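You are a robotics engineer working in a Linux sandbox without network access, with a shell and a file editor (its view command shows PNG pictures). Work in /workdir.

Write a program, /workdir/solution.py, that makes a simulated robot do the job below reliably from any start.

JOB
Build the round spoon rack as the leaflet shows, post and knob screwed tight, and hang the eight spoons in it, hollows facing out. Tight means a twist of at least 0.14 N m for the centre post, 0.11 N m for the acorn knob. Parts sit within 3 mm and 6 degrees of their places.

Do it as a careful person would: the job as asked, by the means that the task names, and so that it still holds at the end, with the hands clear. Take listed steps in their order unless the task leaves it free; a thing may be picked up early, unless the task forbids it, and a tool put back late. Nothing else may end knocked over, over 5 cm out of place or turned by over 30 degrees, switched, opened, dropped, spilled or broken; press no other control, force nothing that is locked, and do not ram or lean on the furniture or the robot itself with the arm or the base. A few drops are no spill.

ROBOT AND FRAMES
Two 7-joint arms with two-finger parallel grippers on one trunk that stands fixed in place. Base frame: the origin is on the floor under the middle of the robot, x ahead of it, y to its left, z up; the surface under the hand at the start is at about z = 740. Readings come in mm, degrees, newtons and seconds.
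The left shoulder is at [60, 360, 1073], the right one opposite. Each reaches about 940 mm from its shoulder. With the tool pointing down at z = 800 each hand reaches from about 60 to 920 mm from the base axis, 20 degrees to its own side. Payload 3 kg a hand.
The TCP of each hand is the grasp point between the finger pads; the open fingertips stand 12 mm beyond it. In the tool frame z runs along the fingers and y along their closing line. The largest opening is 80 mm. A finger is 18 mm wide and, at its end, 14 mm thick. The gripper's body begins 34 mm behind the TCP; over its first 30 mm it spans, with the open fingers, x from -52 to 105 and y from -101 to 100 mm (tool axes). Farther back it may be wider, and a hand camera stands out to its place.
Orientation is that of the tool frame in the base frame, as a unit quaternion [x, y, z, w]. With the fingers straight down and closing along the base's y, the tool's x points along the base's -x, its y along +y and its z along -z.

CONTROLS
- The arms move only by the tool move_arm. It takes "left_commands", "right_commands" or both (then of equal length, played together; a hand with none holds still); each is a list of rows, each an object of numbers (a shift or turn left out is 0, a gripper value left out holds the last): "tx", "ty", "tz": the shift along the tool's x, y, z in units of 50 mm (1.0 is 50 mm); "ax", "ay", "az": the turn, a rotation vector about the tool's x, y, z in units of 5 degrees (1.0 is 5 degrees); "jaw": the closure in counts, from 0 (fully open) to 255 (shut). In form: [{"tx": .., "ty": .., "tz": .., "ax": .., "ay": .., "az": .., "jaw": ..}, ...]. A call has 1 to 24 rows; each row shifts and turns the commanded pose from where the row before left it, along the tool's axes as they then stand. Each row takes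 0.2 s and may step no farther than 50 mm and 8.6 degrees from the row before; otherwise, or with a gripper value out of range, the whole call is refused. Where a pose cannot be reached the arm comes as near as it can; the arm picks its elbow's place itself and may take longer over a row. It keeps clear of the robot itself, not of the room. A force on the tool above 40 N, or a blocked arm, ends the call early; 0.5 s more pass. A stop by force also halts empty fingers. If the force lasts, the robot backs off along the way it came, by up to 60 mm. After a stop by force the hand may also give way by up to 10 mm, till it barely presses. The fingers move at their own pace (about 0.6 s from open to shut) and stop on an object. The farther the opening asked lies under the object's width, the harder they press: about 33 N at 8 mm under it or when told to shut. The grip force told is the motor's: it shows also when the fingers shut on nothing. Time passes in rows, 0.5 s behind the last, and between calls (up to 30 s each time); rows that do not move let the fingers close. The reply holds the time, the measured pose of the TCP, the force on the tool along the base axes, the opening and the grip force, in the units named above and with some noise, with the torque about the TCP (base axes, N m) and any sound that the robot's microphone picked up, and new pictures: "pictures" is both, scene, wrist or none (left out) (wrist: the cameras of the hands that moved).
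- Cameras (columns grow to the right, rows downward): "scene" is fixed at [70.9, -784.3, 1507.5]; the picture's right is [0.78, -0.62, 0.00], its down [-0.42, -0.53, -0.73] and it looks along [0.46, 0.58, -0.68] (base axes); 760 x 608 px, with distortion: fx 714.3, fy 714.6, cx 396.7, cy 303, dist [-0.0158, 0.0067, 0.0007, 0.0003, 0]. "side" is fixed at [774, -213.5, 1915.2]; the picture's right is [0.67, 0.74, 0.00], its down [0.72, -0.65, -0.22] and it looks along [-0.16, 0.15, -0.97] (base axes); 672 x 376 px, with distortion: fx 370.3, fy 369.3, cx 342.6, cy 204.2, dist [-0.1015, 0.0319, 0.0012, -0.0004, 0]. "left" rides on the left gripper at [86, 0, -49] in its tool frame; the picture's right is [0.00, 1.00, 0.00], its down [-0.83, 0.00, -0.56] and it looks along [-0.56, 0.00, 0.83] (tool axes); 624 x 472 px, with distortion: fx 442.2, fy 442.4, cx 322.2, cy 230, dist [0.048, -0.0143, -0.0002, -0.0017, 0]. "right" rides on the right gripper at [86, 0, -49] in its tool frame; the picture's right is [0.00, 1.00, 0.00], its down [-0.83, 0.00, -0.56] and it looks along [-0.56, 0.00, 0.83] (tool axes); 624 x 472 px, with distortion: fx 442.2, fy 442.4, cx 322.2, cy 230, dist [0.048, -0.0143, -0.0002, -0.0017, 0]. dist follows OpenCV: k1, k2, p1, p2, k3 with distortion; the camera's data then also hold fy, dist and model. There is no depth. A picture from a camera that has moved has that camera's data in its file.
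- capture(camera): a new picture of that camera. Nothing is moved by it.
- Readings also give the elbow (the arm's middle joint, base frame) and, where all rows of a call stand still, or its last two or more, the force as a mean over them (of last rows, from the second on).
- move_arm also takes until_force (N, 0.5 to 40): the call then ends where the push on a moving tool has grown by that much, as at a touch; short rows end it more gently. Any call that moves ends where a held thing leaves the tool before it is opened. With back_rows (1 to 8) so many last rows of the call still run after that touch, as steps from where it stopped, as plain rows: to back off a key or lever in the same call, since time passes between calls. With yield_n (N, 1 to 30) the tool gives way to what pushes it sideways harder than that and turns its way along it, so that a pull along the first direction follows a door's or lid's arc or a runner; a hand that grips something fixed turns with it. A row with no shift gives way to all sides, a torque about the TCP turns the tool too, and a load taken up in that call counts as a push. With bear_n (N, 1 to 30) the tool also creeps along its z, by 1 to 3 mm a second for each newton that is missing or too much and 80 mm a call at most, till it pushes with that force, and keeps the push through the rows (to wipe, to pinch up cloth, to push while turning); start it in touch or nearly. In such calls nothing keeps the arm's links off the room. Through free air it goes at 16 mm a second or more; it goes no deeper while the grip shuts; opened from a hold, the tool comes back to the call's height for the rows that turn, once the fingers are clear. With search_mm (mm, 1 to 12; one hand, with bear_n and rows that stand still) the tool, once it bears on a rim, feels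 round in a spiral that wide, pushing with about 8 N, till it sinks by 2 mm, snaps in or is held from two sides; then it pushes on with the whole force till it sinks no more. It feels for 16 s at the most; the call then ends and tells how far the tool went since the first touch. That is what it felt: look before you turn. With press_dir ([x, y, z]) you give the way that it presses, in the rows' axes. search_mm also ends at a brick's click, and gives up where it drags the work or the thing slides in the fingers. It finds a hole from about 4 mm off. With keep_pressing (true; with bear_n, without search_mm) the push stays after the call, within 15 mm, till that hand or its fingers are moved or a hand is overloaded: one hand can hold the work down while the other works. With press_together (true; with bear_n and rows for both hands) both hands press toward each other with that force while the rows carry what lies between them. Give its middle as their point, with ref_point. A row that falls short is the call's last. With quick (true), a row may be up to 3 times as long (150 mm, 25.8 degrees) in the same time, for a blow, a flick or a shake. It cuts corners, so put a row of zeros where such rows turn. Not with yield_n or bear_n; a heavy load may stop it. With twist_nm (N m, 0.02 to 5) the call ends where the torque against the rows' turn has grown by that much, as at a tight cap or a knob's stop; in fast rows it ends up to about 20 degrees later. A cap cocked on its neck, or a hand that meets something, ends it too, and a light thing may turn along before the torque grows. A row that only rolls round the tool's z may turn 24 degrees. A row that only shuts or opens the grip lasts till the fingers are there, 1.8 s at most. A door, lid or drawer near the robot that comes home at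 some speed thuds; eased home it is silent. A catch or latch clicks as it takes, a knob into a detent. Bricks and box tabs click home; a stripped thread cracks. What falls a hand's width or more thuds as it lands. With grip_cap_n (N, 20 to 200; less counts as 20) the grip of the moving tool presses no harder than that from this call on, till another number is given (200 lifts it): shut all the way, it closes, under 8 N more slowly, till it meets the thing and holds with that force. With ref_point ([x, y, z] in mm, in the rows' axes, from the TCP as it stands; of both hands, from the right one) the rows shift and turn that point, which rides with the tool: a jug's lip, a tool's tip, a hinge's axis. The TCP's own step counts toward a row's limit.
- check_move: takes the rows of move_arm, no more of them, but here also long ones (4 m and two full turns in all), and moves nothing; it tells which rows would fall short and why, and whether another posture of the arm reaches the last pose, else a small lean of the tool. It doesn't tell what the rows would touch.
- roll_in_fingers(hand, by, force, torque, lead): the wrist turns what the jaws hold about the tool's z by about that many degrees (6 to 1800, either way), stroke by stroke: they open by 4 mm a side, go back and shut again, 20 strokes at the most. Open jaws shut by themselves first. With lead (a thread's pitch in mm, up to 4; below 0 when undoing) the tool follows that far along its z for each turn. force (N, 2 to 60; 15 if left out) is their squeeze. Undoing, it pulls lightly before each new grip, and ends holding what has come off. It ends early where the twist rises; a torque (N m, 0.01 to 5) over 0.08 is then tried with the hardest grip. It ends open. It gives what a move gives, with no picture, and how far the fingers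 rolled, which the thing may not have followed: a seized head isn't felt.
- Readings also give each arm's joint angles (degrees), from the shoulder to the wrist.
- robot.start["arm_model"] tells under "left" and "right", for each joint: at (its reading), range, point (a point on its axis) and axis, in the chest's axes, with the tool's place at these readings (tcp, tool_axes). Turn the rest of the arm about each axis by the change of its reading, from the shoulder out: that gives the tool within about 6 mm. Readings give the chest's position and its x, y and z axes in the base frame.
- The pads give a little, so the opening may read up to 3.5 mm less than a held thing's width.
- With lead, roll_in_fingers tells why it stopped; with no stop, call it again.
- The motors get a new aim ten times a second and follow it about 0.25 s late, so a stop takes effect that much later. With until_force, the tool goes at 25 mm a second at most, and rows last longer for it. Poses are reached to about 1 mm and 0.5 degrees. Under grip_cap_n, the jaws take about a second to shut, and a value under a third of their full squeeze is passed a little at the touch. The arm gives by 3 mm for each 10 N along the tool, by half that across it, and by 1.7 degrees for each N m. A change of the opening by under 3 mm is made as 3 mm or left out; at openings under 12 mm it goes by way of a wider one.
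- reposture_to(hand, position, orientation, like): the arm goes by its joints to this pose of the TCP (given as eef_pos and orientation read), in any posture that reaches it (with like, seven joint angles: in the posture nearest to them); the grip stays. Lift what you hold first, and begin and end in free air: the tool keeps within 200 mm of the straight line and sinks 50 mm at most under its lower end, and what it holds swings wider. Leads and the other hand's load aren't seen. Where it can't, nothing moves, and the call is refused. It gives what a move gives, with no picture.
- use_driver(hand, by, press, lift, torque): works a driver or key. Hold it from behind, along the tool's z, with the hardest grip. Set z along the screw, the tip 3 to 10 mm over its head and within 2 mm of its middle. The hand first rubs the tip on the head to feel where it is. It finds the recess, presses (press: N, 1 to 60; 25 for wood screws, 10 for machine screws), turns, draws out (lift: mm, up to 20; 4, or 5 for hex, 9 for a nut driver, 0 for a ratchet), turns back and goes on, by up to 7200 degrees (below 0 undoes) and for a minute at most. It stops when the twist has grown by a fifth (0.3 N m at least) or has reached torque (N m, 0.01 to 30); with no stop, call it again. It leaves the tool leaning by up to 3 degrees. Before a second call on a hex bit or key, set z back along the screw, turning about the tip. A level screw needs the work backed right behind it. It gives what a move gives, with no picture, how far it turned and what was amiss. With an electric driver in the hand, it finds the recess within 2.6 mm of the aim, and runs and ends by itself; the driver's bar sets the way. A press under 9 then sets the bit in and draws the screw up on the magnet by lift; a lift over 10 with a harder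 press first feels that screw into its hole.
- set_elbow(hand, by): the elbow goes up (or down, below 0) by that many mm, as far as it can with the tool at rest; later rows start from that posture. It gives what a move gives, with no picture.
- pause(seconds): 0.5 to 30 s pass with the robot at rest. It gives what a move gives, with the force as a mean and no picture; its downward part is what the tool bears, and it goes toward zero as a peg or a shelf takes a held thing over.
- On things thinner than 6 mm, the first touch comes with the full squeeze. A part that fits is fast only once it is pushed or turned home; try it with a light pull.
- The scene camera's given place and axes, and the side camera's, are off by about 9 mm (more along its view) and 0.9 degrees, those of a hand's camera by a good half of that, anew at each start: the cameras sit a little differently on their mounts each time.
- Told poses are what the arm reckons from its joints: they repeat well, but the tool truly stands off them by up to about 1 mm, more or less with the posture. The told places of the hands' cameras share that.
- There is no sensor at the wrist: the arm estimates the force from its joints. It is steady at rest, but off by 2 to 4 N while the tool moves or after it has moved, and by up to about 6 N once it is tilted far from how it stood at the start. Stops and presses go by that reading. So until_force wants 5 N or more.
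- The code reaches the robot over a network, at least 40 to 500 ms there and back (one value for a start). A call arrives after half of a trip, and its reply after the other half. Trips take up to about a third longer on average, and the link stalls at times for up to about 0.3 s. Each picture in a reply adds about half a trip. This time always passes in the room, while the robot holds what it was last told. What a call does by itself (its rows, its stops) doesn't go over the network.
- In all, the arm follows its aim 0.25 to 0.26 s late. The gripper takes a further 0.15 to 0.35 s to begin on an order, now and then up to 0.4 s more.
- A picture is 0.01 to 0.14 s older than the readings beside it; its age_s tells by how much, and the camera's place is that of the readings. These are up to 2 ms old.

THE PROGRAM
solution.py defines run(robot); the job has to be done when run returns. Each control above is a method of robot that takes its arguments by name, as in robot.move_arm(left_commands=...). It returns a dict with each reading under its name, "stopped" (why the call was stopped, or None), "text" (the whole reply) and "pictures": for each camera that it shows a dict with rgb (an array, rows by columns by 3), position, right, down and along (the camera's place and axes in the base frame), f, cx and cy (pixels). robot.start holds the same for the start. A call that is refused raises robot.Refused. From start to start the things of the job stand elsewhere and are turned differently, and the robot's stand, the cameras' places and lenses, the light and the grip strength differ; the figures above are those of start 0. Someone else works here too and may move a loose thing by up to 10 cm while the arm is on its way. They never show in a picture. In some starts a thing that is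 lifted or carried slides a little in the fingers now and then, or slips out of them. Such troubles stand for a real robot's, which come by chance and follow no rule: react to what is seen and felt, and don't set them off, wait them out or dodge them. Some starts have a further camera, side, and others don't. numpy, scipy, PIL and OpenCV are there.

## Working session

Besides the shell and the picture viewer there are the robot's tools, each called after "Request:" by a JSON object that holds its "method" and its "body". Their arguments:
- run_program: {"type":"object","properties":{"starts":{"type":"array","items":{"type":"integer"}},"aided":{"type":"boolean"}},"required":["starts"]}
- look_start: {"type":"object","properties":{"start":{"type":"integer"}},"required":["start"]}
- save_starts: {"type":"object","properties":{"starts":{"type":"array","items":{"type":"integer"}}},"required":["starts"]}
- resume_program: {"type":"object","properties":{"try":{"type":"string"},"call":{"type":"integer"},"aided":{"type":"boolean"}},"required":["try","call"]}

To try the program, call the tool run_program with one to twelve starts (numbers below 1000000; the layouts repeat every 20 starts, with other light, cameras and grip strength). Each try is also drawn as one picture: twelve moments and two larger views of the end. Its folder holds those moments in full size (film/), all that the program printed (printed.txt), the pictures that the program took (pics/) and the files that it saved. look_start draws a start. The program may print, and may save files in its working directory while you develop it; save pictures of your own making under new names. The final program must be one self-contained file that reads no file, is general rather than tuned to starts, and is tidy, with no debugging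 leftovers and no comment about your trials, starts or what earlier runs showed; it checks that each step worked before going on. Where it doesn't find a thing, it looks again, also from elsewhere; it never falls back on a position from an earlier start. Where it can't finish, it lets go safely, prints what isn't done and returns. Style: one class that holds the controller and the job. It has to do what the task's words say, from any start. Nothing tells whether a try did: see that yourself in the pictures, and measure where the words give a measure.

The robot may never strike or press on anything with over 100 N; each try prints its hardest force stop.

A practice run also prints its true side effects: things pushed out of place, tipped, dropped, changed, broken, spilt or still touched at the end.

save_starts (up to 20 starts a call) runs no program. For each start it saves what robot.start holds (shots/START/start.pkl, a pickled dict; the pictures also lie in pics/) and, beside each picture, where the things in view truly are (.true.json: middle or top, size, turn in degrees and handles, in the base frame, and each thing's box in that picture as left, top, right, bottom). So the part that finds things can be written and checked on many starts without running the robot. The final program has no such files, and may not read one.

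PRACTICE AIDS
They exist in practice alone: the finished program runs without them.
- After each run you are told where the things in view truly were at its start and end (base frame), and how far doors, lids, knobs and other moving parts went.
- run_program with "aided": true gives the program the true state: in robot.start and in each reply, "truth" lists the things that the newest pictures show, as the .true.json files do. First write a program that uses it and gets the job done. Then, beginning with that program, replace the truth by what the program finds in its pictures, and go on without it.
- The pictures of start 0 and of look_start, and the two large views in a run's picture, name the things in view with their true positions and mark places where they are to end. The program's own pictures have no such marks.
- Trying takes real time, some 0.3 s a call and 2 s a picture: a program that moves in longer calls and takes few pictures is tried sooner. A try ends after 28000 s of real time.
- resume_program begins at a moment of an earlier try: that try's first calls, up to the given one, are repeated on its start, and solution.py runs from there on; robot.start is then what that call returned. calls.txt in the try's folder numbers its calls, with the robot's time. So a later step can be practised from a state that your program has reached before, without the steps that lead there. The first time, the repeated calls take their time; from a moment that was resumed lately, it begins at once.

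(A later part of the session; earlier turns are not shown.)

```bash
cd /workdir && cat src/00_head.py src/10_geom.py src/15_parts.py
```

```text
"""Builds the round spoon rack with two arms and hangs its eight spoons."""
from contextlib import suppress
from itertools import product
from types import SimpleNamespace as Record

import cv2
import numpy as np
from scipy import ndimage
from scipy.spatial import cKDTree
from scipy.spatial.distance import cdist
from scipy.spatial.transform import Rotation

# Lengths are in mm, angles in degrees, forces in N. A pose is a pair: position, matrix of axes.
X, Y, Z = np.eye(3)
LEFT, RIGHT = HANDS = "left", "right"
OTHER = {LEFT: RIGHT, RIGHT: LEFT}
TABLE = 740.0
WORKSPACE, EXTENT, CELL = np.array([580.0, -30.0, TABLE]), (380, 770), 2

# The hand camera in the tool frame, and the lean of the tool at which it looks straight down.
LENS = np.array([86.0, 0.0, -49.0])
PLUMB = 34.2
STIFFNESS = 1.7
JOINT_COST = np.array([3, 3, 2, 2, 1, 1, 0.5])
# How far from its limits each joint should stay, and how far the elbow may swing out.
JOINT_MARGIN = np.array([25, 25, 25, 10, 25, 25, 25])
ELBOW_SWING = 65.0
# How far over the table from its shoulder a hand gets with ease.
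EASY_REACH = 720.0
LOAD_PLAY = [1, 0.7, 1.5, 1, 3, 2]


# ---------------------------------------------------------------- geometry and the arms

def turn(axis, degrees):
    return Rotation.from_rotvec(np.multiply.outer(degrees, axis), degrees=True).as_matrix()


def unit(vector):
    return vector / np.linalg.norm(vector, axis=-1, keepdims=True)


def length(vector):
    return np.linalg.norm(vector, axis=-1)


def toward(heading):
    return turn(Z, heading)[..., 0]


def heading_of(vector):
    return np.degrees(np.arctan2(vector[..., 1], vector[..., 0]))


def wrapped(angle, period=360.0):
    return (angle + period / 2) % period - period / 2


def ring(radius, count, first=0.0):
    return radius * toward(first + np.arange(count) * 360.0 / count)


def placed(points, pose):
    return points @ pose[1].T + pose[0]


def chained(frame, pose):
    return placed(pose[0], frame), frame[1] @ pose[1]


def relative(frame, pose):
    return (pose[0] - frame[0]) @ frame[1], frame[1].T @ pose[1]


def tilt_of(axes):
    return np.degrees(np.arccos(np.clip(axes[2, 2], -1, 1)))


def facing(heading, lean=0.0):
    """Tool axes with the fingers down and the camera looking toward the heading.

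    A lean of PLUMB points the camera straight down, one of -90 the fingers along the heading.
    """
    return turn(Z, heading) @ turn(Y, lean) @ np.diag([-1.0, 1.0, -1.0])


def viewpoint(target, distance, heading, lean):
    """The tool pose at which the hand camera has the target in the middle of its picture."""
    axes = facing(heading, lean)
    return target - axes @ (LENS + distance * turn(Y, -PLUMB) @ Z), axes


def rows_of(steps):
    """Rows for steps (shift, turn) in the tool frame, cut to tenths so that no rounding error piles up."""
    steps = np.diff(np.round(np.cumsum(steps, 0), 1), axis=0, prepend=0) / [50, 50, 50, 5, 5, 5]
    return [dict(zip(("tx", "ty", "tz", "ax", "ay", "az"), step)) for step in steps.tolist()]


def read_arm(start, hand):
    """The arm's joints in the base frame, with balls (link, centre, radius) that cover it."""
    model = start["arm_model"][hand]
    chest, frame = np.array(start["chest position"]), np.array(start["chest axes"])
    point, axis = np.array(model["point"]) @ frame + chest, unit(np.array(model["axis"]) @ frame)
    tcp = np.array(model["tcp"]) @ frame + chest
    tool = Rotation.from_matrix((np.array(model["tool_axes"]) @ frame).T).as_matrix()
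    fore = axis[4] * np.sign(axis[4] @ (point[4] - point[3]))
    balls = [(2, point[1] + share * (point[2] - point[1]), 70) for share in (0.5, 0.75, 1)]
    balls += [(4, point[4] - back * fore, 62) for back in (384, 320, 260, 200)]
    for side in (-1, 1):
        balls.append((2, point[3] + side * 45 * axis[3], 65))
        balls += [(4, point[4] - back * fore + side * out * axis[5], radius)
                  for back, out, radius in ((150, 45, 55), (80, 72, 50), (0, 72, 58))]
    balls.append((5, point[4], 55))
    balls += [(5, tcp - back * tool[:, 2], 50) for back in (190, 240)]
    across = np.linspace(-82, 82, 9)
    hand_balls = [(0, y, -55, 22) for y in across] + [(x, y, -78, 22) for x in (-10, 10) for y in across]
    hand_balls += [(0, 0, -130, 48), (0, -62, -128, 32), (0, 62, -128, 32), (-36, 0, -58, 22), (-36, 0, -80, 22),
                   (93, 0, -59, 21), (68, 0, -80, 12), (46, 0, -97, 12)]
    balls += [(6, tcp + tool @ ball[:3], ball[3]) for ball in hand_balls]
    link, centre, radius = map(np.array, zip(*balls))
    low, high = np.array(model["range"]).T
    return Record(at=np.array(model["at"]), low=low, high=high, point=point, axis=axis, tcp=tcp, tool=tool,
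                  link=link, centre=centre, radius=radius)


def link_moves(arm, postures):
    """How each of the seven links is turned and shifted in each posture, against the model."""
    axes, shift, moves = np.eye(3), np.zeros(3), []
    for joint in range(7):
        step = turn(arm.axis[joint], postures[:, joint] - arm.at[joint])
        shift = shift + (axes @ (arm.point[joint] - step @ arm.point[joint])[..., None])[..., 0]
        axes = axes @ step
        moves.append((axes, shift))
    return (np.stack(part, 1) for part in zip(*moves))


def tool_poses(arm, postures):
    axes, shift = link_moves(arm, postures)
    return axes[:, 6] @ arm.tcp + shift[:, 6], axes[:, 6] @ arm.tool


def body_balls(arm, postures, extra=()):
    """Centres (posture, ball, xyz) and radii of the arm's balls and of more in the tool frame."""
    extra = np.reshape(extra, (-1, 4))
    link = np.r_[arm.link, np.full(len(extra), 6)]
    centre = np.r_[arm.centre, arm.tcp + extra[:, :3] @ arm.tool.T]
    axes, shift = link_moves(arm, postures)
    return (axes[:, link] @ centre[..., None])[..., 0] + shift[:, link], np.r_[arm.radius, extra[:, 3]]


def solve_postures(arm, positions, orientations, postures, steps, ease=0.0):
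    """Damped least squares from the given postures; ease draws the joints off their limits."""
    middle, half = (arm.low + arm.high) / 2, (arm.high - arm.low) / 2
    for step in range(steps + 1):
        axes, shift = link_moves(arm, postures)
        tcp = axes[:, 6] @ arm.tcp + shift[:, 6]
        twist = Rotation.from_matrix(orientations @ (axes[:, 6] @ arm.tool).swapaxes(1, 2)).as_rotvec()
        error = np.c_[(positions - tcp) / 300, twist]
        if step == steps:
            return postures, 300 * length(error)
        joints = (axes @ arm.axis[..., None])[..., 0]
        levers = tcp[:, None] - (axes @ arm.point[..., None])[..., 0] - shift
        gain = np.concatenate([np.cross(joints, levers) / 300, joints], 2)
        inverse = gain @ np.linalg.inv(gain.swapaxes(1, 2) @ gain + 1e-3 * np.eye(6))
        change = inverse @ error[..., None]
        if ease and step < steps - 6:
            used = (postures - middle) / half
            wish = -ease * (3 * used ** 7 * [1, 1, 1, 0.1, 1, 1, 1] + 0.15 * used * [1, 0, 1, 0, 1, 0, 0])[..., None]
            change += wish - inverse @ (gain.swapaxes(1, 2) @ wish)
        change *= np.minimum(1, 0.4 / (np.abs(change).max(1, keepdims=True) + 1e-9))
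        postures = np.clip(postures + np.degrees(change[..., 0]), arm.low, arm.high)


def box(centre, half, axes=np.eye(3), rounding=0.0):
    return Record(centre=np.array(centre, float), half=np.array(half, float), axes=axes, rounding=rounding)


def drum(place, radius, bottom, top):
    return box([place[0], place[1], (bottom + top) / 2], [0, 0, (top - bottom) / 2], rounding=radius)


def distance_to(solid, points):
    beyond = np.abs((points - solid.centre) @ solid.axes) - solid.half
    around = length(np.maximum(beyond[..., :2], 0)) - solid.rounding
    return np.hypot(np.maximum(around, 0), np.maximum(beyond[..., 2], 0))


# ---------------------------------------------------------------- the parts, each with z along its axis

def turned(*profile):
    """Convex pieces of a turned part from (height, radius) pairs."""
    rings = [ring(radius, 48 if radius > 20 else 24) + height * Z for height, radius in profile]
    return [np.r_[low, high] for low, high in zip(rings, rings[1:])]


def brick(xs, ys, zs):
    return np.array(list(product(xs, ys, zs)), float)


def standing(headings=(0,)):
    return [(TABLE, turn(Z, heading)) for heading in headings]


def lying(height, headings=(0,), dip=0.0, roll=0.0):
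    return [(TABLE + height, turn(Z, heading) @ turn(Y, 90 + dip) @ turn(Z, roll)) for heading in headings]


def part(name, pieces, shade, rests, bulk=(), count=1, marks=(), mark=None, upper=None, lower=None, step=1):
    """A kind of part.

    rests are the ways in which it may lie on the table, and bulk the cylinders (from, to, radius) that
    cover it. marks are small spots of another hue; mark gives the way the hue differs and their radius.
    upper and lower tell where (place on its axis, width) it is held when upright and when lying.
    It fits its place again after each turn by step.
    """
    points = np.concatenate(pieces)
    spread = length(points[:, :2])
    return Record(name=name, pieces=pieces, shade=shade, rests=rests, bulk=bulk, count=count,
                  marks=np.reshape(marks, (-1, 3)), mark=mark, upper=upper, lower=lower, step=step,
                  middle=np.average(points, 0, spread ** 2), radius=spread.max(), height=points[:, 2].max())


TRAY, WHEEL_HEIGHT, STUD_LENGTH = 17.5, 125.0, 34.0
NAIL, DIAMOND = (-1, 2.2), (1, 2.1)
HALF_SPINDLE = [(0, 2.5), (1.5, 3.5), (10, 3.5), (10, 6.6), (13, 6.6), (15.5, 4.8), (18, 5.9), (21.5, 4.4), (29, 6.4),
                (34, 4.8), (36.8, 6.9)]
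BOWL = np.concatenate([ring(1, 32) @ np.array([[0, 18, 0], [0, 0, 27.5], [0, 0, 0]]) * size + [depth, 0, 128.5]
                       for depth, size in ((3, 1), (0, 0.96), (-4, 0.78), (-7, 0.4))])

FOOT = part("foot", turned((0, 65), (8, 65), (14, 50), (26, 21), (36, 11), (68, 17.5), (98, 10), (111, 9), (120, 22),
                           (125, 22), (125, 3.9), (157, 3.9), (159, 2.7)),
            "solid", [standing()], [(0, 30, 65), (30, 159, 22)])
WHEEL = part("wheel", turned((0, 96), (12, 96)), "red", [standing()], [(0, 12, 98), (12, 26, 18)],
             marks=np.r_[ring(32, 16), ring(66, 16), ring(82, 8, 22.5)] + 12 * Z, mark=NAIL, upper=(26, 36))
CROWN = part("crown", turned((0, 61), (10, 61)), "red", [standing()], [(0, 10, 63), (10, 22, 18)],
             marks=ring(32, 16) + 10 * Z, mark=NAIL, upper=(23.8, 36), step=45)
POST = part("post", turned((0, 14), (10, 14), (15, 10.8), (21, 13), (27, 10.8), (32, 14), (42, 14),
                           (42, 3.7), (69, 3.7), (72, 2.2)),
            "wood", [lying(14, range(0, 360, 10)), standing()], [(0, 72, 14)], upper=(43, 28), lower=(6, 28))
KNOB = part("knob", turned((0, 14), (14, 14), (17.5, 8.5), (23, 11.3), (27, 12), (31, 10.3), (40, 2)),
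            "wood", [lying(16, range(0, 360, 15), dip=8), standing()], [(0, 40, 14)], upper=(16, 28), lower=(3, 28))
SPINDLE = part("spindle", turned(*HALF_SPINDLE, *[(76 - z, r) for z, r in HALF_SPINDLE[::-1]]),
               "pale", [lying(6.5, range(-120, 60, 6)), standing()], [(0, 76, 6.5)], 8, upper=(66, 13), lower=(18, 13))
# A spoon's origin is the end of its handle, and its hollow faces along x.
SPOON = part("spoon", [brick((-2.7, 2.7), (-5.4, 5.4), (0.8, 102)), brick((-4.2, 4.2), (-8.8, 8.8), (92, 97)), BOWL],
             "pale", [lying(TRAY, range(0, 360, 5), roll=180)], [(0, 100, 7), (105, 156, 18)], 8,
             [(3, 0, z) for z in (26, 38, 50, 62)], DIAMOND, upper=(133.5, 36), lower=(70, 11), step=360)
# The ways (height of the origin, axes) in which a spoon lies on a tray or on the table, with its hollow up or
# down, and a spindle on the table, on the block or on the mounted wheel.
ON_WHEEL = lying(WHEEL_HEIGHT + 18.5, range(0, 180, 6))
BEDS = {"spoon": lying(TRAY, roll=180) + lying(2.7, dip=-2.7, roll=180) + lying(3.5),
        "spindle": lying(6.5) + lying(22.5) + ON_WHEEL[:1]}
# Further places (on the axis, width) by which a lying part can be drawn out of a narrow spot.
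HOLDS = {"spoon": [(15, 11), (128, 36)], "spindle": [(38, 13), (58, 13)], "post": [(36, 28)], "knob": []}
BLOCK = part("block", [brick((-82, 82), (-40, 40), (0, 16))], "wood", [standing(range(0, 180, 6))], [(0, 16, 42)])
LEAFLET_EDGE = part("leaflet", [brick((0, 40), (-213, 213), (0, 1))], "solid", [standing(range(-40, 41, 3))])

# The nails that show once the crown is on.
CAGE = part("cage", WHEEL.pieces, "red", [], marks=np.r_[CROWN.marks + 68 * Z, WHEEL.marks[16:]], mark=NAIL)

KINDS = WHEEL, CROWN, FOOT, BLOCK, SPOON, POST, KNOB, SPINDLE

BLOCK_HOLES = brick((-63, -21, 21, 63), (-22, 22), (6,))
# How far from the rack's axis a thing has to lie for a hand to get down to it beside the wheel.
HAND_ROOM = 205.0
TENON, HANDLE, THREAD = 10.0, 92.0, 8.0
# The pitch of each thread and the angle through which it runs to its stop.
THREADS = {"post": (2.0, 1440.0), "knob": (1.25, 2160.0)}
FIRST_STROKE, TWIST = 260.0, 15.0
# Where the parts belong, in the frame of the wheel on its foot.
SEATS = {"foot": [(-WHEEL_HEIGHT * Z, np.eye(3))], "wheel": [(0 * Z, np.eye(3))], "post": [(26 * Z, np.eye(3))],
         "crown": [(68 * Z, np.eye(3))], "knob": [(90 * Z, np.eye(3))],
         "spindle": [(spoke + (12 - TENON) * Z, np.eye(3)) for spoke in ring(50, 8, 22.5)],
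         "spoon": [(spoke + (12 - HANDLE) * Z, turn(Z, heading_of(spoke))) for spoke in ring(82, 8)]}
# Level discs (height over the wheel's seat, radius) that hide from a camera what the rack hides.
RACK_DISCS = (-90, 25), (-60, 20), (-30, 20), (0, 100), (12, 100), (45, 90), (80, 85)
# Where a spoon may be brought before it goes over its slot, in the frame of its seat, best first.
GATES = np.array([[45, 0, HANDLE + 40], [0, 0, HANDLE + 70], [45, 0, HANDLE + 20]])
# How the hand may lean to take a lying part; a part that is to be passed on leaves room for less.
PASSING_LEANS, MOVING_LEANS = (0, -12, 10, -24), (0, 14, -14, 28, -26, 40, 48, 62)
# A part has entered its place once no more than this share of the way in is left.
ENTERED = 0.72
# The spots around a measured place at which a part is tried, in turn.
TRIALS = np.r_[np.zeros((2, 3)), ring(1.3, 2), ring(1.3, 2, 90), ring(2.0, 4, 45)]


def solids_of(shape, pose):
    return [box(placed((low + high) / 2 * Z, pose), [45 * (shape is BLOCK), 0, (high - low) / 2], pose[1], radius)
            for low, high, radius in shape.bulk]


def balls_of(shape, pose):
    return [(*placed(spoke + z * Z, pose), min(radius, 18)) for low, high, radius in shape.bulk
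            for z in np.linspace(low + 6, high - 6, 1 + int((high - low) / 18))
            for spoke in (ring(radius - 18, 16) if radius > 18 else np.zeros((1, 3)))]


def holds_of(shape, pose):
    """The ways (hold, skew of the jaws) to take a part that is only to be moved, best first."""
    if is_upright(pose):
        return [(shape.upper, 0)]
    holds = [shape.lower] + HOLDS[shape.name]
    by_ends = [((shape.height / 2, shape.height), 90)] * (shape is POST or shape is SPINDLE)
    return [(hold, 0) for hold in holds] + by_ends + [(hold, skew) for skew in (22, -22, 42, -42) for hold in holds]


def opening_for(width, skew):
    return min(80, width + (11 if width < 20 else 18) + 18 * bool(skew))


def is_upright(pose):
    return pose[1][2, 2] > 0.8


def bearing(pose):
    return heading_of(pose[1][:, 0 if is_upright(pose) else 2])
```

```bash
cd /workdir && cat src/40_look.py
```

```text
    # ------------------------------------------------------------ looking

    def picture(self, hand):
        return self.robot.capture(camera=hand)["pictures"][hand]

    def look(self, hand):
        return self.read_views([(hand, self.picture(hand))])[0]

    def aim_camera(self, hand, target, distance, heading=None, lean=PLUMB):
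        """Points the hand's camera at the target, as nearly in the wanted way as it can."""
        swings = (0, -30, 30, -60, 60, -90, 90) if heading is None else (0, -15, 15, -30, 30)
        self.reach(hand, [(abs(swing) / (60 if heading is None else 10) + abs(more_lean) / 8 + farther / 40,
                           [viewpoint(target, distance + farther, (heading or 0) + swing, lean + more_lean)])
                          for swing in swings for more_lean in (0, -12, -24) for farther in (0, 60, 120)])

    def sweep(self):
        """Pictures of the whole table, also of what lies under the rack, each with the hand that took it."""
        pictures = []
        for hand, rows, slants in ((LEFT, (350, 50), (-80,)), (RIGHT, (-200, -520), (80, 0))):
            self.park(OTHER[hand])
            shots = [(np.array([x, y, TABLE]), 490, 0, PLUMB) for y, xs in zip(rows, ((420, 750), (750, 420))) for x in xs]
            shots += [(self.rack[0] - WHEEL_HEIGHT * Z, 400, heading, 0) for heading in slants if self.rack]
            for shot in shots:
                with suppress(OutOfReach):
                    self.aim_camera(hand, *shot)
                    pictures.append((hand, self.picture(hand)))
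        return pictures

    def read_views(self, pictures):
        return [read_view(picture, self.mount[hand], self.table[hand], self.rack) for hand, picture in pictures]

    def mounted(self, shape):
        return [seat for other, seat in self.built if other is shape]

    def open_seats(self, shape):
        return [seat for seat in SEATS[shape.name] if all(length(seat[0] - full[0]) > 1 for full in self.mounted(shape))]

    def spot(self, shape, views, middle, reach, slack=0.0):
        """Finds the loose parts of one kind around the middle and notes them in place of what was noted there."""
        count = shape.count - len(self.mounted(shape)) - sum(bool(held) and held.shape is shape for held in self.held.values())
        taken = self.solids(but=("block", "spindle") if shape in (BLOCK, SPINDLE) else (shape.name,))
        stored = [(hole, np.eye(3)) for block in self.loose["block"] for hole in placed(BLOCK_HOLES, block)]
        found = recognise(shape, stored * (shape is SPINDLE), views)[:count]
        if len(found) < count:
            taken += [solid for pose in found for solid in solids_of(shape, pose)]
            poses = [pose for rests in shape.rests for pose in candidates(shape, views, rests, middle, reach, taken)]
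            found = (found + recognise(shape, poses, views, slack))[:count]
        unseen = [pose for pose in self.loose[shape.name]
                  if np.any(np.abs(placed(shape.middle, pose) - middle)[:2] > np.subtract(reach, 10))
                  and all(length(pose[0] - other[0]) > 20 for other in found)]
        self.loose[shape.name] = (found + unseen)[:count]
        return found

    def take_stock(self, views):
        """Notes the loose parts and the free ground that views of the whole table show."""
        self.loose, self.stale = {shape.name: [] for shape in KINDS}, False
        for shape in KINDS:
            if len(self.mounted(shape)) < shape.count:
                self.spot(shape, views, WORKSPACE, EXTENT)
        bare = ndimage.binary_closing(sum(level_maps([view], GROUND)["table"] > 0.6 for view in views))
        for solid in self.solids(but=("rack", "block", "spoon", "spindle"))[len(self.leaflet):]:
            bare |= distance_to(solid, GROUND) < 4
        self.room = CELL * ndimage.distance_transform_edt(bare)

    def survey(self):
        """Calibrates both hand cameras and notes what lies on the table."""
        pictures = self.sweep()
        self.table = {hand: table_colour([picture for taker, picture in pictures if taker == hand]) for hand in HANDS}
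        views = self.read_views(pictures)
        self.take_stock(views)
        for edge, axes in candidates(LEAFLET_EDGE, views, *LEAFLET_EDGE.rests, [800, -100], [220, 380])[:1]:
            leaning = axes @ turn(Y, 30)
            self.leaflet = [box(edge + 150 * leaning[:, 2], [8, 235, 160], leaning)]
        self.calibrate_camera(RIGHT, WHEEL, [8, 8, 0.5, 0.1, 0.1, 3])
        self.calibrate_camera(LEFT, SPOON, [8, 8, 6, 1, 1, 3])
        self.take_stock(self.read_views(pictures))
        self.calibrated = True

    def calibrate_camera(self, hand, shape, play):
        """Works out the camera's mount from views of the marks on parts of one kind."""
        self.park(OTHER[hand])
        for _ in range(3):
            self.search(shape, hand, slack=8)
            poses = sorted(self.loose[shape.name], key=lambda pose: pose[0][0])[:4]
            target = np.mean([placed(shape.marks.mean(0), pose) for pose in poses], 0)
            sightings = []
            for distance, heading, lean in ((280, 0, PLUMB), (210, 60, 20), (220, 0, 0), (210, -70, 20), (170, 0, 28)):
                try:
                    self.aim_camera(hand, target, distance, heading, lean)
                except OutOfReach:
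                    continue
                view = self.look(hand)
                matches = [match_on_table(shape, pose, view, slack=10) for pose in poses]
                sightings.append((view, [alike(shape, match.pose, pose) if match.marks >= 4 else None
                                         for match, pose in zip(matches, poses)]))
            result = calibrate(shape, poses, sightings, play)
            if result.met >= 36 and result.share > 0.85:
                self.mount[hand] = result.mount
                return
        raise Trouble(f"the {hand} camera could not be calibrated")

    def search(self, shape, hand, near=None, slack=0.0, anywhere=False):
        """Looks for a kind of part from above where it was last seen, then all over the table."""
        known = self.loose[shape.name]
        if near is None and known:
            near = placed(shape.middle, known[0])
        if near is not None and not anywhere:
            for looker in (hand, OTHER[hand]):
                try:
                    self.park(OTHER[looker])
                    self.aim_camera(looker, np.r_[near[:2], TABLE], 360)
                except OutOfReach:
                    continue
                views = [self.look(looker)]
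                if shape is SPINDLE:
                    self.spot(BLOCK, views, near, 170)
                if self.spot(shape, views, near, 130, slack):
                    return
                break
        self.take_stock(self.read_views(self.sweep()))
        if not self.loose[shape.name]:
            raise Trouble(f"no {shape.name} is to be seen")

    def see_load(self, hand, view):
        """Measures how the held part sits in the fingers."""
        held, tool = self.held[hand], self.pose(hand)
        pivot, best = chained(tool, (held.pivot, np.eye(3))), None
        for slide, pitch in product((0, 5, -5, 11), (0, 4, -4, 9, -9)):
            guess = nudged(chained(tool, held.taken), np.r_[-slide * tool[1][2], 0, pitch, 0], pivot)
            match = fit(held.shape, guess, [view], LOAD_PLAY, pivot)
            match.worth = worth(match) - (abs(slide) + abs(pitch)) / 200
            best = match if best is None or match.worth > best.worth else best
            if best.worth > {"spindle": 0.8, "spoon": 1.05}.get(held.shape.name, 0.45):
                break
        if convincing(held.shape, best, nails=4):
            held.pose = relative(tool, best.pose)
        return best

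    def see_rack(self, view, turns=(0,), guess=None):
        """Measures where the mounted wheel is, which may have been turned clockwise by about one of the angles.

        Only the outer nails tell a turn from one that is half a step greater.
        """
        def off(axes, other):
            return heading_of(other[:, 0] @ axes)

        def turned_by(pose, angle):
            return fit(shape, (pose[0], pose[1] @ turn(Z, -angle)), [view], [3, 3, 0.3, 0, 0, 2])

        shape, start = CAGE if self.mounted(CROWN) else WHEEL, guess or self.rack
        matches = [match for angle in turns for match in [turned_by(start, angle)]
                   if match.marks >= 4 and abs(off(match.pose[1], start[1]) - angle) < 5]
        if not matches:
            return False
        expected = self.rack[0], self.rack[1] @ turn(Z, 0 if guess else -np.mean(turns))
        best = max(matches, key=lambda match: match.marks - abs(wrapped(off(match.pose[1], expected[1]), 45)) / 30)
        other = turned_by(best.pose, 22.5)
        place, axes = other.pose if other.marks > best.marks + 1 else best.pose
        found = alike(WHEEL, (np.r_[place[:2], TABLE + WHEEL_HEIGHT], axes), expected)
        self.spun += off(found[1], self.rack[1])
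        self.rack = found
        return True

    def find_rack(self):
        """Looks for the rack from above, or at a slant under its crown, and gives the view."""
        shape, lean, more = (CAGE, 15, 90) if self.mounted(CROWN) else (WHEEL, PLUMB, 0)
        self.park(LEFT)
        for distance, heading in ((250 + more, None), (400, 40), (400, -40)):
            self.aim_camera(RIGHT, self.rack[0], distance, heading, lean)
            view, place = self.look(RIGHT), self.rack[0]
            guess = nail_pattern(shape, view, place[2], place, 300)
            if guess and self.see_rack(view, (0, 22.5), guess):
                return view if length(self.rack[0] - place) < 25 else self.find_rack()
        raise Trouble("the wheel is not to be seen on its foot")

    def note_seats(self, shape, seats):
        self.stale |= len(seats) < len(self.mounted(shape))
        self.built = [entry for entry in self.built if entry[0] is not shape] + [(shape, seat) for seat in seats]

    def count_spindles(self):
        """Notes which holes of the wheel hold a spindle; gives their seats and how far each top is off its place."""
        view, leans = self.find_rack(), []
        for seat in SEATS["spindle"]:
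            for rise, tilts in ((0, np.r_[[0 * Z], ring(3.5, 6)]), (6, np.r_[ring(5, 4), ring(12, 8)])):
                match = match_tilted(SPINDLE, chained(self.rack, seat), view, TENON / 2, product([rise], tilts),
                                     [0.1, 0.1, 0.5 + rise / 4, 3, 3, 0])
                log("spindle", match.outline, match.pose[1][:, 2] * 71)
                if convincing(SPINDLE, match):
                    leans.append((seat, (SPINDLE.height - TENON / 2) * match.pose[1][:, 2] @ self.rack[1] * [1, 1, 0]))
                    break
        self.note_seats(SPINDLE, [seat for seat, _ in leans])
        return leans

    def count_spoons(self):
        """Notes which slots of the wheel hold a spoon."""
        self.find_rack()
        self.aim_camera(RIGHT, self.rack[0], 360)
        view = self.look(RIGHT)
        bowls = [placed(brick((-1,), (-6, 0, 6), (110, 120, 130)), chained(self.rack, seat)) for seat in SEATS["spoon"]]
        pale = sample(view.shades["pale"], project(view, np.array(bowls))).mean(1)
        log("spoons", *pale)
        self.note_seats(SPOON, [seat for seat, share in zip(SEATS["spoon"], pale) if share > 0.5])

    def review(self):
        """Looks where the rack is and what it holds: it may have been nudged, or a part have dropped into place."""
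        if "knob" in self.tight:
            self.count_spoons()
        elif self.mounted(CROWN):
            self.find_rack()
        else:
            self.count_spindles()

    def check_rack(self):
        """Measures the rack's place from where the right hand is, and gives the view."""
        view = self.look(RIGHT)
        if not self.see_rack(view, (0, 4, -4)):
            self.shift(RIGHT, 50 * Z, step=15)
            self.find_rack()
            raise Trouble("the rack is not where it was")
        return view
```

```bash
cd /workdir && cat src/30_motion.py
```

```text
class Trouble(Exception):
    """A step did not work."""


class OutOfReach(Trouble):
    """A hand cannot get to where it is needed."""


class RackBuilder:
    """The controller of both arms and the job."""

    def __init__(self, robot):
        self.robot = robot
        self.now = robot.start
        self.arm = {hand: read_arm(robot.start, hand) for hand in HANDS}
        self.aim = {hand: self.pose(hand) for hand in HANDS}
        self.mount = {hand: np.zeros(6) for hand in HANDS}
        self.table = {}
        self.held = {hand: None for hand in HANDS}
        self.loose = {shape.name: [] for shape in KINDS}
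        self.built = []
        self.rack = None
        self.home = None
        self.leaflet = []
        self.room = None
        self.failed_grips = []
        self.stale = False
        self.calibrated = False
        self.driven = {}
        self.tight = []
        self.spun = 0.0
        self.random = np.random.default_rng(0)

    # ------------------------------------------------------------ readings and plain moves

    def pose(self, hand):
        return np.array(self.now[hand + "_eef_pos"]), Rotation.from_quat(self.now[hand + "_orientation"]).as_matrix()

    def posture(self, hand):
        return np.array(self.now[hand + "_joint angles"])

    def width(self, hand):
        return self.now[hand + "_width"]

    def force(self, hand):
        return np.array(self.now[hand + "_contact_force"])

    def send(self, hand, rows, **options):
        """Plays rows on one hand and tells whether they ran to their end."""
        for first in range(0, len(rows), 24):
            self.now = self.robot.move_arm(**{hand + "_commands": rows[first:first + 24]}, **options)
            if self.now["stopped"]:
                break
        return not self.now["stopped"]

    def move(self, hand, position=None, axes=None, step=45.0, rest=0, **options):
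        """Moves the tool in a straight line, step mm a row, and tells whether it got through."""
        start, start_axes = self.aim[hand]
        position = start if position is None else np.array(position, float)
        axes = start_axes if axes is None else axes
        swing = Rotation.from_matrix(start_axes.T @ axes).as_rotvec(degrees=True)
        count = max(1, int(np.ceil(max(length(position - start) / step, length(swing) / 8))))
        steps = [np.r_[(position - start) @ start_axes @ turn(swing, row / count), swing] / count for row in range(count)]
        through = self.send(hand, rows_of(steps) + [{}] * rest, **options)
        self.keep_aim(hand, position, axes)
        self.check_hold(hand)
        return through

    def check_hold(self, hand):
        held = self.held[hand]
        if held and self.width(hand) < held.width - 5:
            self.held[hand], self.stale = None, True
            raise Trouble(f"the {held.shape.name} slipped out of the {hand} hand")

    def keep_aim(self, hand, position, axes):
        """Takes the pose as the commanded one, but the measured pose if the hand did not get there."""
        true_position, true_axes = self.pose(hand)
        askew = np.degrees(Rotation.from_matrix(axes.T @ true_axes).magnitude())
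        missed = self.now["stopped"] or length(true_position - position) > 16 or askew > 3
        self.aim[hand] = (true_position, true_axes) if missed else (position, axes)

    def shift(self, hand, offset, **options):
        return self.move(hand, self.aim[hand][0] + offset, **options)

    def roll(self, hand, degrees, step=20.0, lead=0.0):
        """Turns the tool about its fingers, clockwise when they point down; it advances by lead in each turn."""
        position, axes = self.aim[hand]
        count, advance = int(np.ceil(abs(degrees) / step)), lead * degrees / 360
        through = self.send(hand, rows_of([np.r_[advance * Z, degrees * Z] / count] * count))
        self.keep_aim(hand, position + advance * axes[:, 2], axes @ turn(Z, degrees))
        if not through:
            raise Trouble(f"the {hand} hand was stopped while it turned")

    def home_in(self, hand, point, target, axes, heights):
        """Brings a point of the tool frame down over the target, working off what the joints' friction leaves.

        Gives the position to command for the point to be at the target.
        """
        aim = target - axes @ point
        for height in heights:
            if not self.move(hand, aim + height * Z, axes, step=5, rest=1, until_force=14):
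                raise Trouble(f"the {hand} hand met something on its way down")
            aim = aim + np.clip(target - placed(point, self.pose(hand)), -1.5, 1.5) * [1, 1, 0]
        return aim

    def lower(self, hand, goal, force):
        """Pushes down to the goal till it meets the force twice at one height, and eases off.

        Gives the way that is left.
        """
        height = np.inf
        for _ in range(5):
            through = self.move(hand, goal - force / STIFFNESS * Z, step=5, until_force=force)
            height, before = self.pose(hand)[0][2], height
            if through or before - height < 0.8 or height < goal[2] + 1:
                break
        self.move(hand, np.r_[goal[:2], height])
        return self.pose(hand)[0][2] - goal[2]

    def jaws(self, hand, width):
        if not self.send(hand, [{"jaw": float(np.clip(255 * (1 - width / 80), 0, 255))}]):
            self.aim[hand] = self.pose(hand)
        return self.width(hand)

    # ------------------------------------------------------------ ways through the room

    def solids(self, but=()):
        """What stands on the table, but for the named kinds of loose parts and the rack."""
        things = [(shape, pose) for shape in KINDS if shape.name not in but for pose in self.loose[shape.name]]
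        if "rack" not in but:
            things += [(shape, chained(self.rack, pose)) for shape, pose in self.built]
        return self.leaflet + [solid for shape, pose in things for solid in solids_of(shape, pose)]

    def carried(self, hand, opening=None):
        """Balls in the tool frame that cover the fingers and what they hold."""
        out = (self.width(hand) if opening is None else opening) / 2 + 7
        fingers = [(0, side * out, z, 9) for side in (-1, 1) for z in (3, -14, -30)]
        return fingers + (balls_of(self.held[hand].shape, self.held[hand].pose) if self.held[hand] else [])

    def clearance(self, hand, postures, extra=(), but=(), beside=None):
        """The least gap in each posture to the table, the things on it, the trunk and the other arm.

        beside is the other arm's posture if it is not the present one.
        """
        centres, radii = body_balls(self.arm[hand], postures, extra)
        gaps = np.minimum(centres[..., 2] - TABLE, distance_to(drum([-30, 0], 190, 0, 1800), centres))
        low = centres[..., 2] - radii < TABLE + 330
        for solid in self.solids(but):
            gaps[low] = np.minimum(gaps[low], distance_to(solid, centres[low]))
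        other = OTHER[hand]
        if other not in but:
            beside = self.posture(other) if beside is None else beside
            (others,), other_radii = body_balls(self.arm[other], beside[None], self.carried(other) if extra else ())
            apart = cdist(centres.reshape(-1, 3), others) - other_radii
            gaps = np.minimum(gaps, apart.min(1).reshape(gaps.shape))
        return (gaps - radii).min(1)

    def rate(self, hand, options, but=(), tries=10, beside=None):
        """Ranks options (cost, poses) by how well the arm can pass through their poses in straight lines.

        The fingers and their load have to be clear only at the first pose. Gives (cost, number of the
        option, first posture) for each option that is in reach and clear.
        """
        arm, here, tries = self.arm[hand], self.posture(hand), max(tries, 60 // len(options))
        count = len(options) * tries
        seeds = arm.at + self.random.normal(size=(count, 7)) * [30, 20, 40, 20, 50, 25, 0]
        seeds[:, 6] = self.random.uniform(arm.low[6], arm.high[6], count)
        seeds[::tries] = here
        postures = np.clip(seeds, arm.low, arm.high)
        cost = np.repeat([float(option[0]) for option in options], tries)
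        for leg in range(len(options[0][1])):
            positions, axes = (np.repeat([option[1][leg][part] for option in options], tries, 0) for part in (0, 1))
            postures, miss = solve_postures(arm, positions, axes, postures, *((12,) if leg else (40, 0.5)))
            if not leg:
                first = postures
                cost += np.abs(first - here) @ JOINT_COST / 200 + (first[:, 2] / 45) ** 2
            room = (np.minimum(postures - arm.low, arm.high - postures) / JOINT_MARGIN).min(1)
            gap = self.clearance(hand, postures, () if leg else self.carried(hand), but, beside)
            cost += 6 * np.maximum(0, 1 - room) ** 2 + np.maximum(0, 30 - gap) ** 2 / (300 if leg else 100)
            cost[(miss > 1) | (room < 0.2) | (gap < 2) | (np.abs(first[:, 2]) > ELBOW_SWING)] = np.inf
        best = cost.reshape(-1, tries).argmin(1) + tries * np.arange(len(options))
        return sorted(((cost[i], i // tries, first[i]) for i in best if np.isfinite(cost[i])), key=lambda r: r[0])

    def reach(self, hand, options, but=()):
        """Takes the hand to the first pose of the best option, whose number it gives."""
        for _ in range(2):
            for _, number, posture in self.rate(hand, options, but)[:4]:
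                if self.travel(hand, posture, options[number][1][0]):
                    return number
        raise OutOfReach(f"the {hand} hand finds no way to {np.round(options[0][1][-1][0])}")

    def route(self, hand, goal):
        """Postures between which the joints can go straight from here to the goal, or None."""
        arm, here = self.arm[hand], self.posture(hand)
        carried = self.carried(hand)
        ends = np.minimum(25, self.clearance(hand, np.array([here, goal]), carried) - 2)

        def clear(a, b):
            way = np.linspace(a, b, int(np.abs(b - a).max() / 3) + 3)
            tcp = tool_poses(arm, np.r_[[here, goal], way])[0]
            gone = length(tcp[2:, None] - tcp[:2])
            return np.all(self.clearance(hand, way, carried) >= np.minimum(25, (ends + gone / 8).min(1)))

        def span(*stops):
            return length(np.diff([here, *stops, goal], axis=0) * JOINT_COST).sum()

        if clear(here, goal):
            return [goal]
        count = 150
        around = here + (goal - here) * self.random.choice([0, 0.25, 0.5, 0.75, 1], (count, 1))
        positions, axes = tool_poses(arm, around)
        positions += self.random.uniform([-1, -0.6, 0], [0.3, 0.6, 1.2], (count, 3)) * self.random.uniform(40, 300, (count, 1))
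        stops = solve_postures(arm, positions, axes, around, 12)[0]
        stops = np.clip(stops, arm.low + 6, arm.high - 6)
        stops = sorted(stops[self.clearance(hand, stops, carried) > 30], key=span)[:70]
        early, late = [], []
        for stop in stops:
            before, after = clear(here, stop), clear(stop, goal)
            if before and after:
                return [stop, goal]
            early += [stop] * bool(before)
            late += [stop] * bool(after)
        for a, b in sorted(product(early, late), key=lambda pair: span(*pair))[:150]:
            if clear(a, b):
                return [a, b, goal]
        return None

    def travel(self, hand, goal, pose):
        """Goes to a posture and its pose by a clear route, and tells whether it got there."""
        arm, stops = self.arm[hand], self.route(hand, goal)
        if stops is None:
            return False
        while stops:
            here = self.posture(hand)
            positions, axes = tool_poses(arm, np.linspace(here, stops[0], 9))
            bulge = length(positions - np.linspace(positions[0], positions[-1], 9)).max()
            if bulge < 60 and positions[:, 2].min() > min(positions[[0, -1], 2]) - 30:
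                position, orientation = pose if len(stops) == 1 else (positions[-1], axes[-1])
                try:
                    self.now = self.robot.reposture_to(
                        hand=hand, position=np.array(position, float).tolist(), like=stops[0].tolist(),
                        orientation=Rotation.from_matrix(orientation).as_quat().tolist())
                except self.robot.Refused:
                    if np.abs(stops[0] - here).max() < 20:
                        return False
                else:
                    self.keep_aim(hand, position, orientation)
                    self.check_hold(hand)
                    if self.now["stopped"]:
                        return False
                    stops.pop(0)
                    continue
            stops.insert(0, (here + stops[0]) / 2)
        return True

    def park(self, hand):
        place = np.array([330, 560 if hand == LEFT else -560, 1150.0])
        if length(self.pose(hand)[0] - place) > 20:
            self.reach(hand, [(0, [(place, facing(0))])])
```

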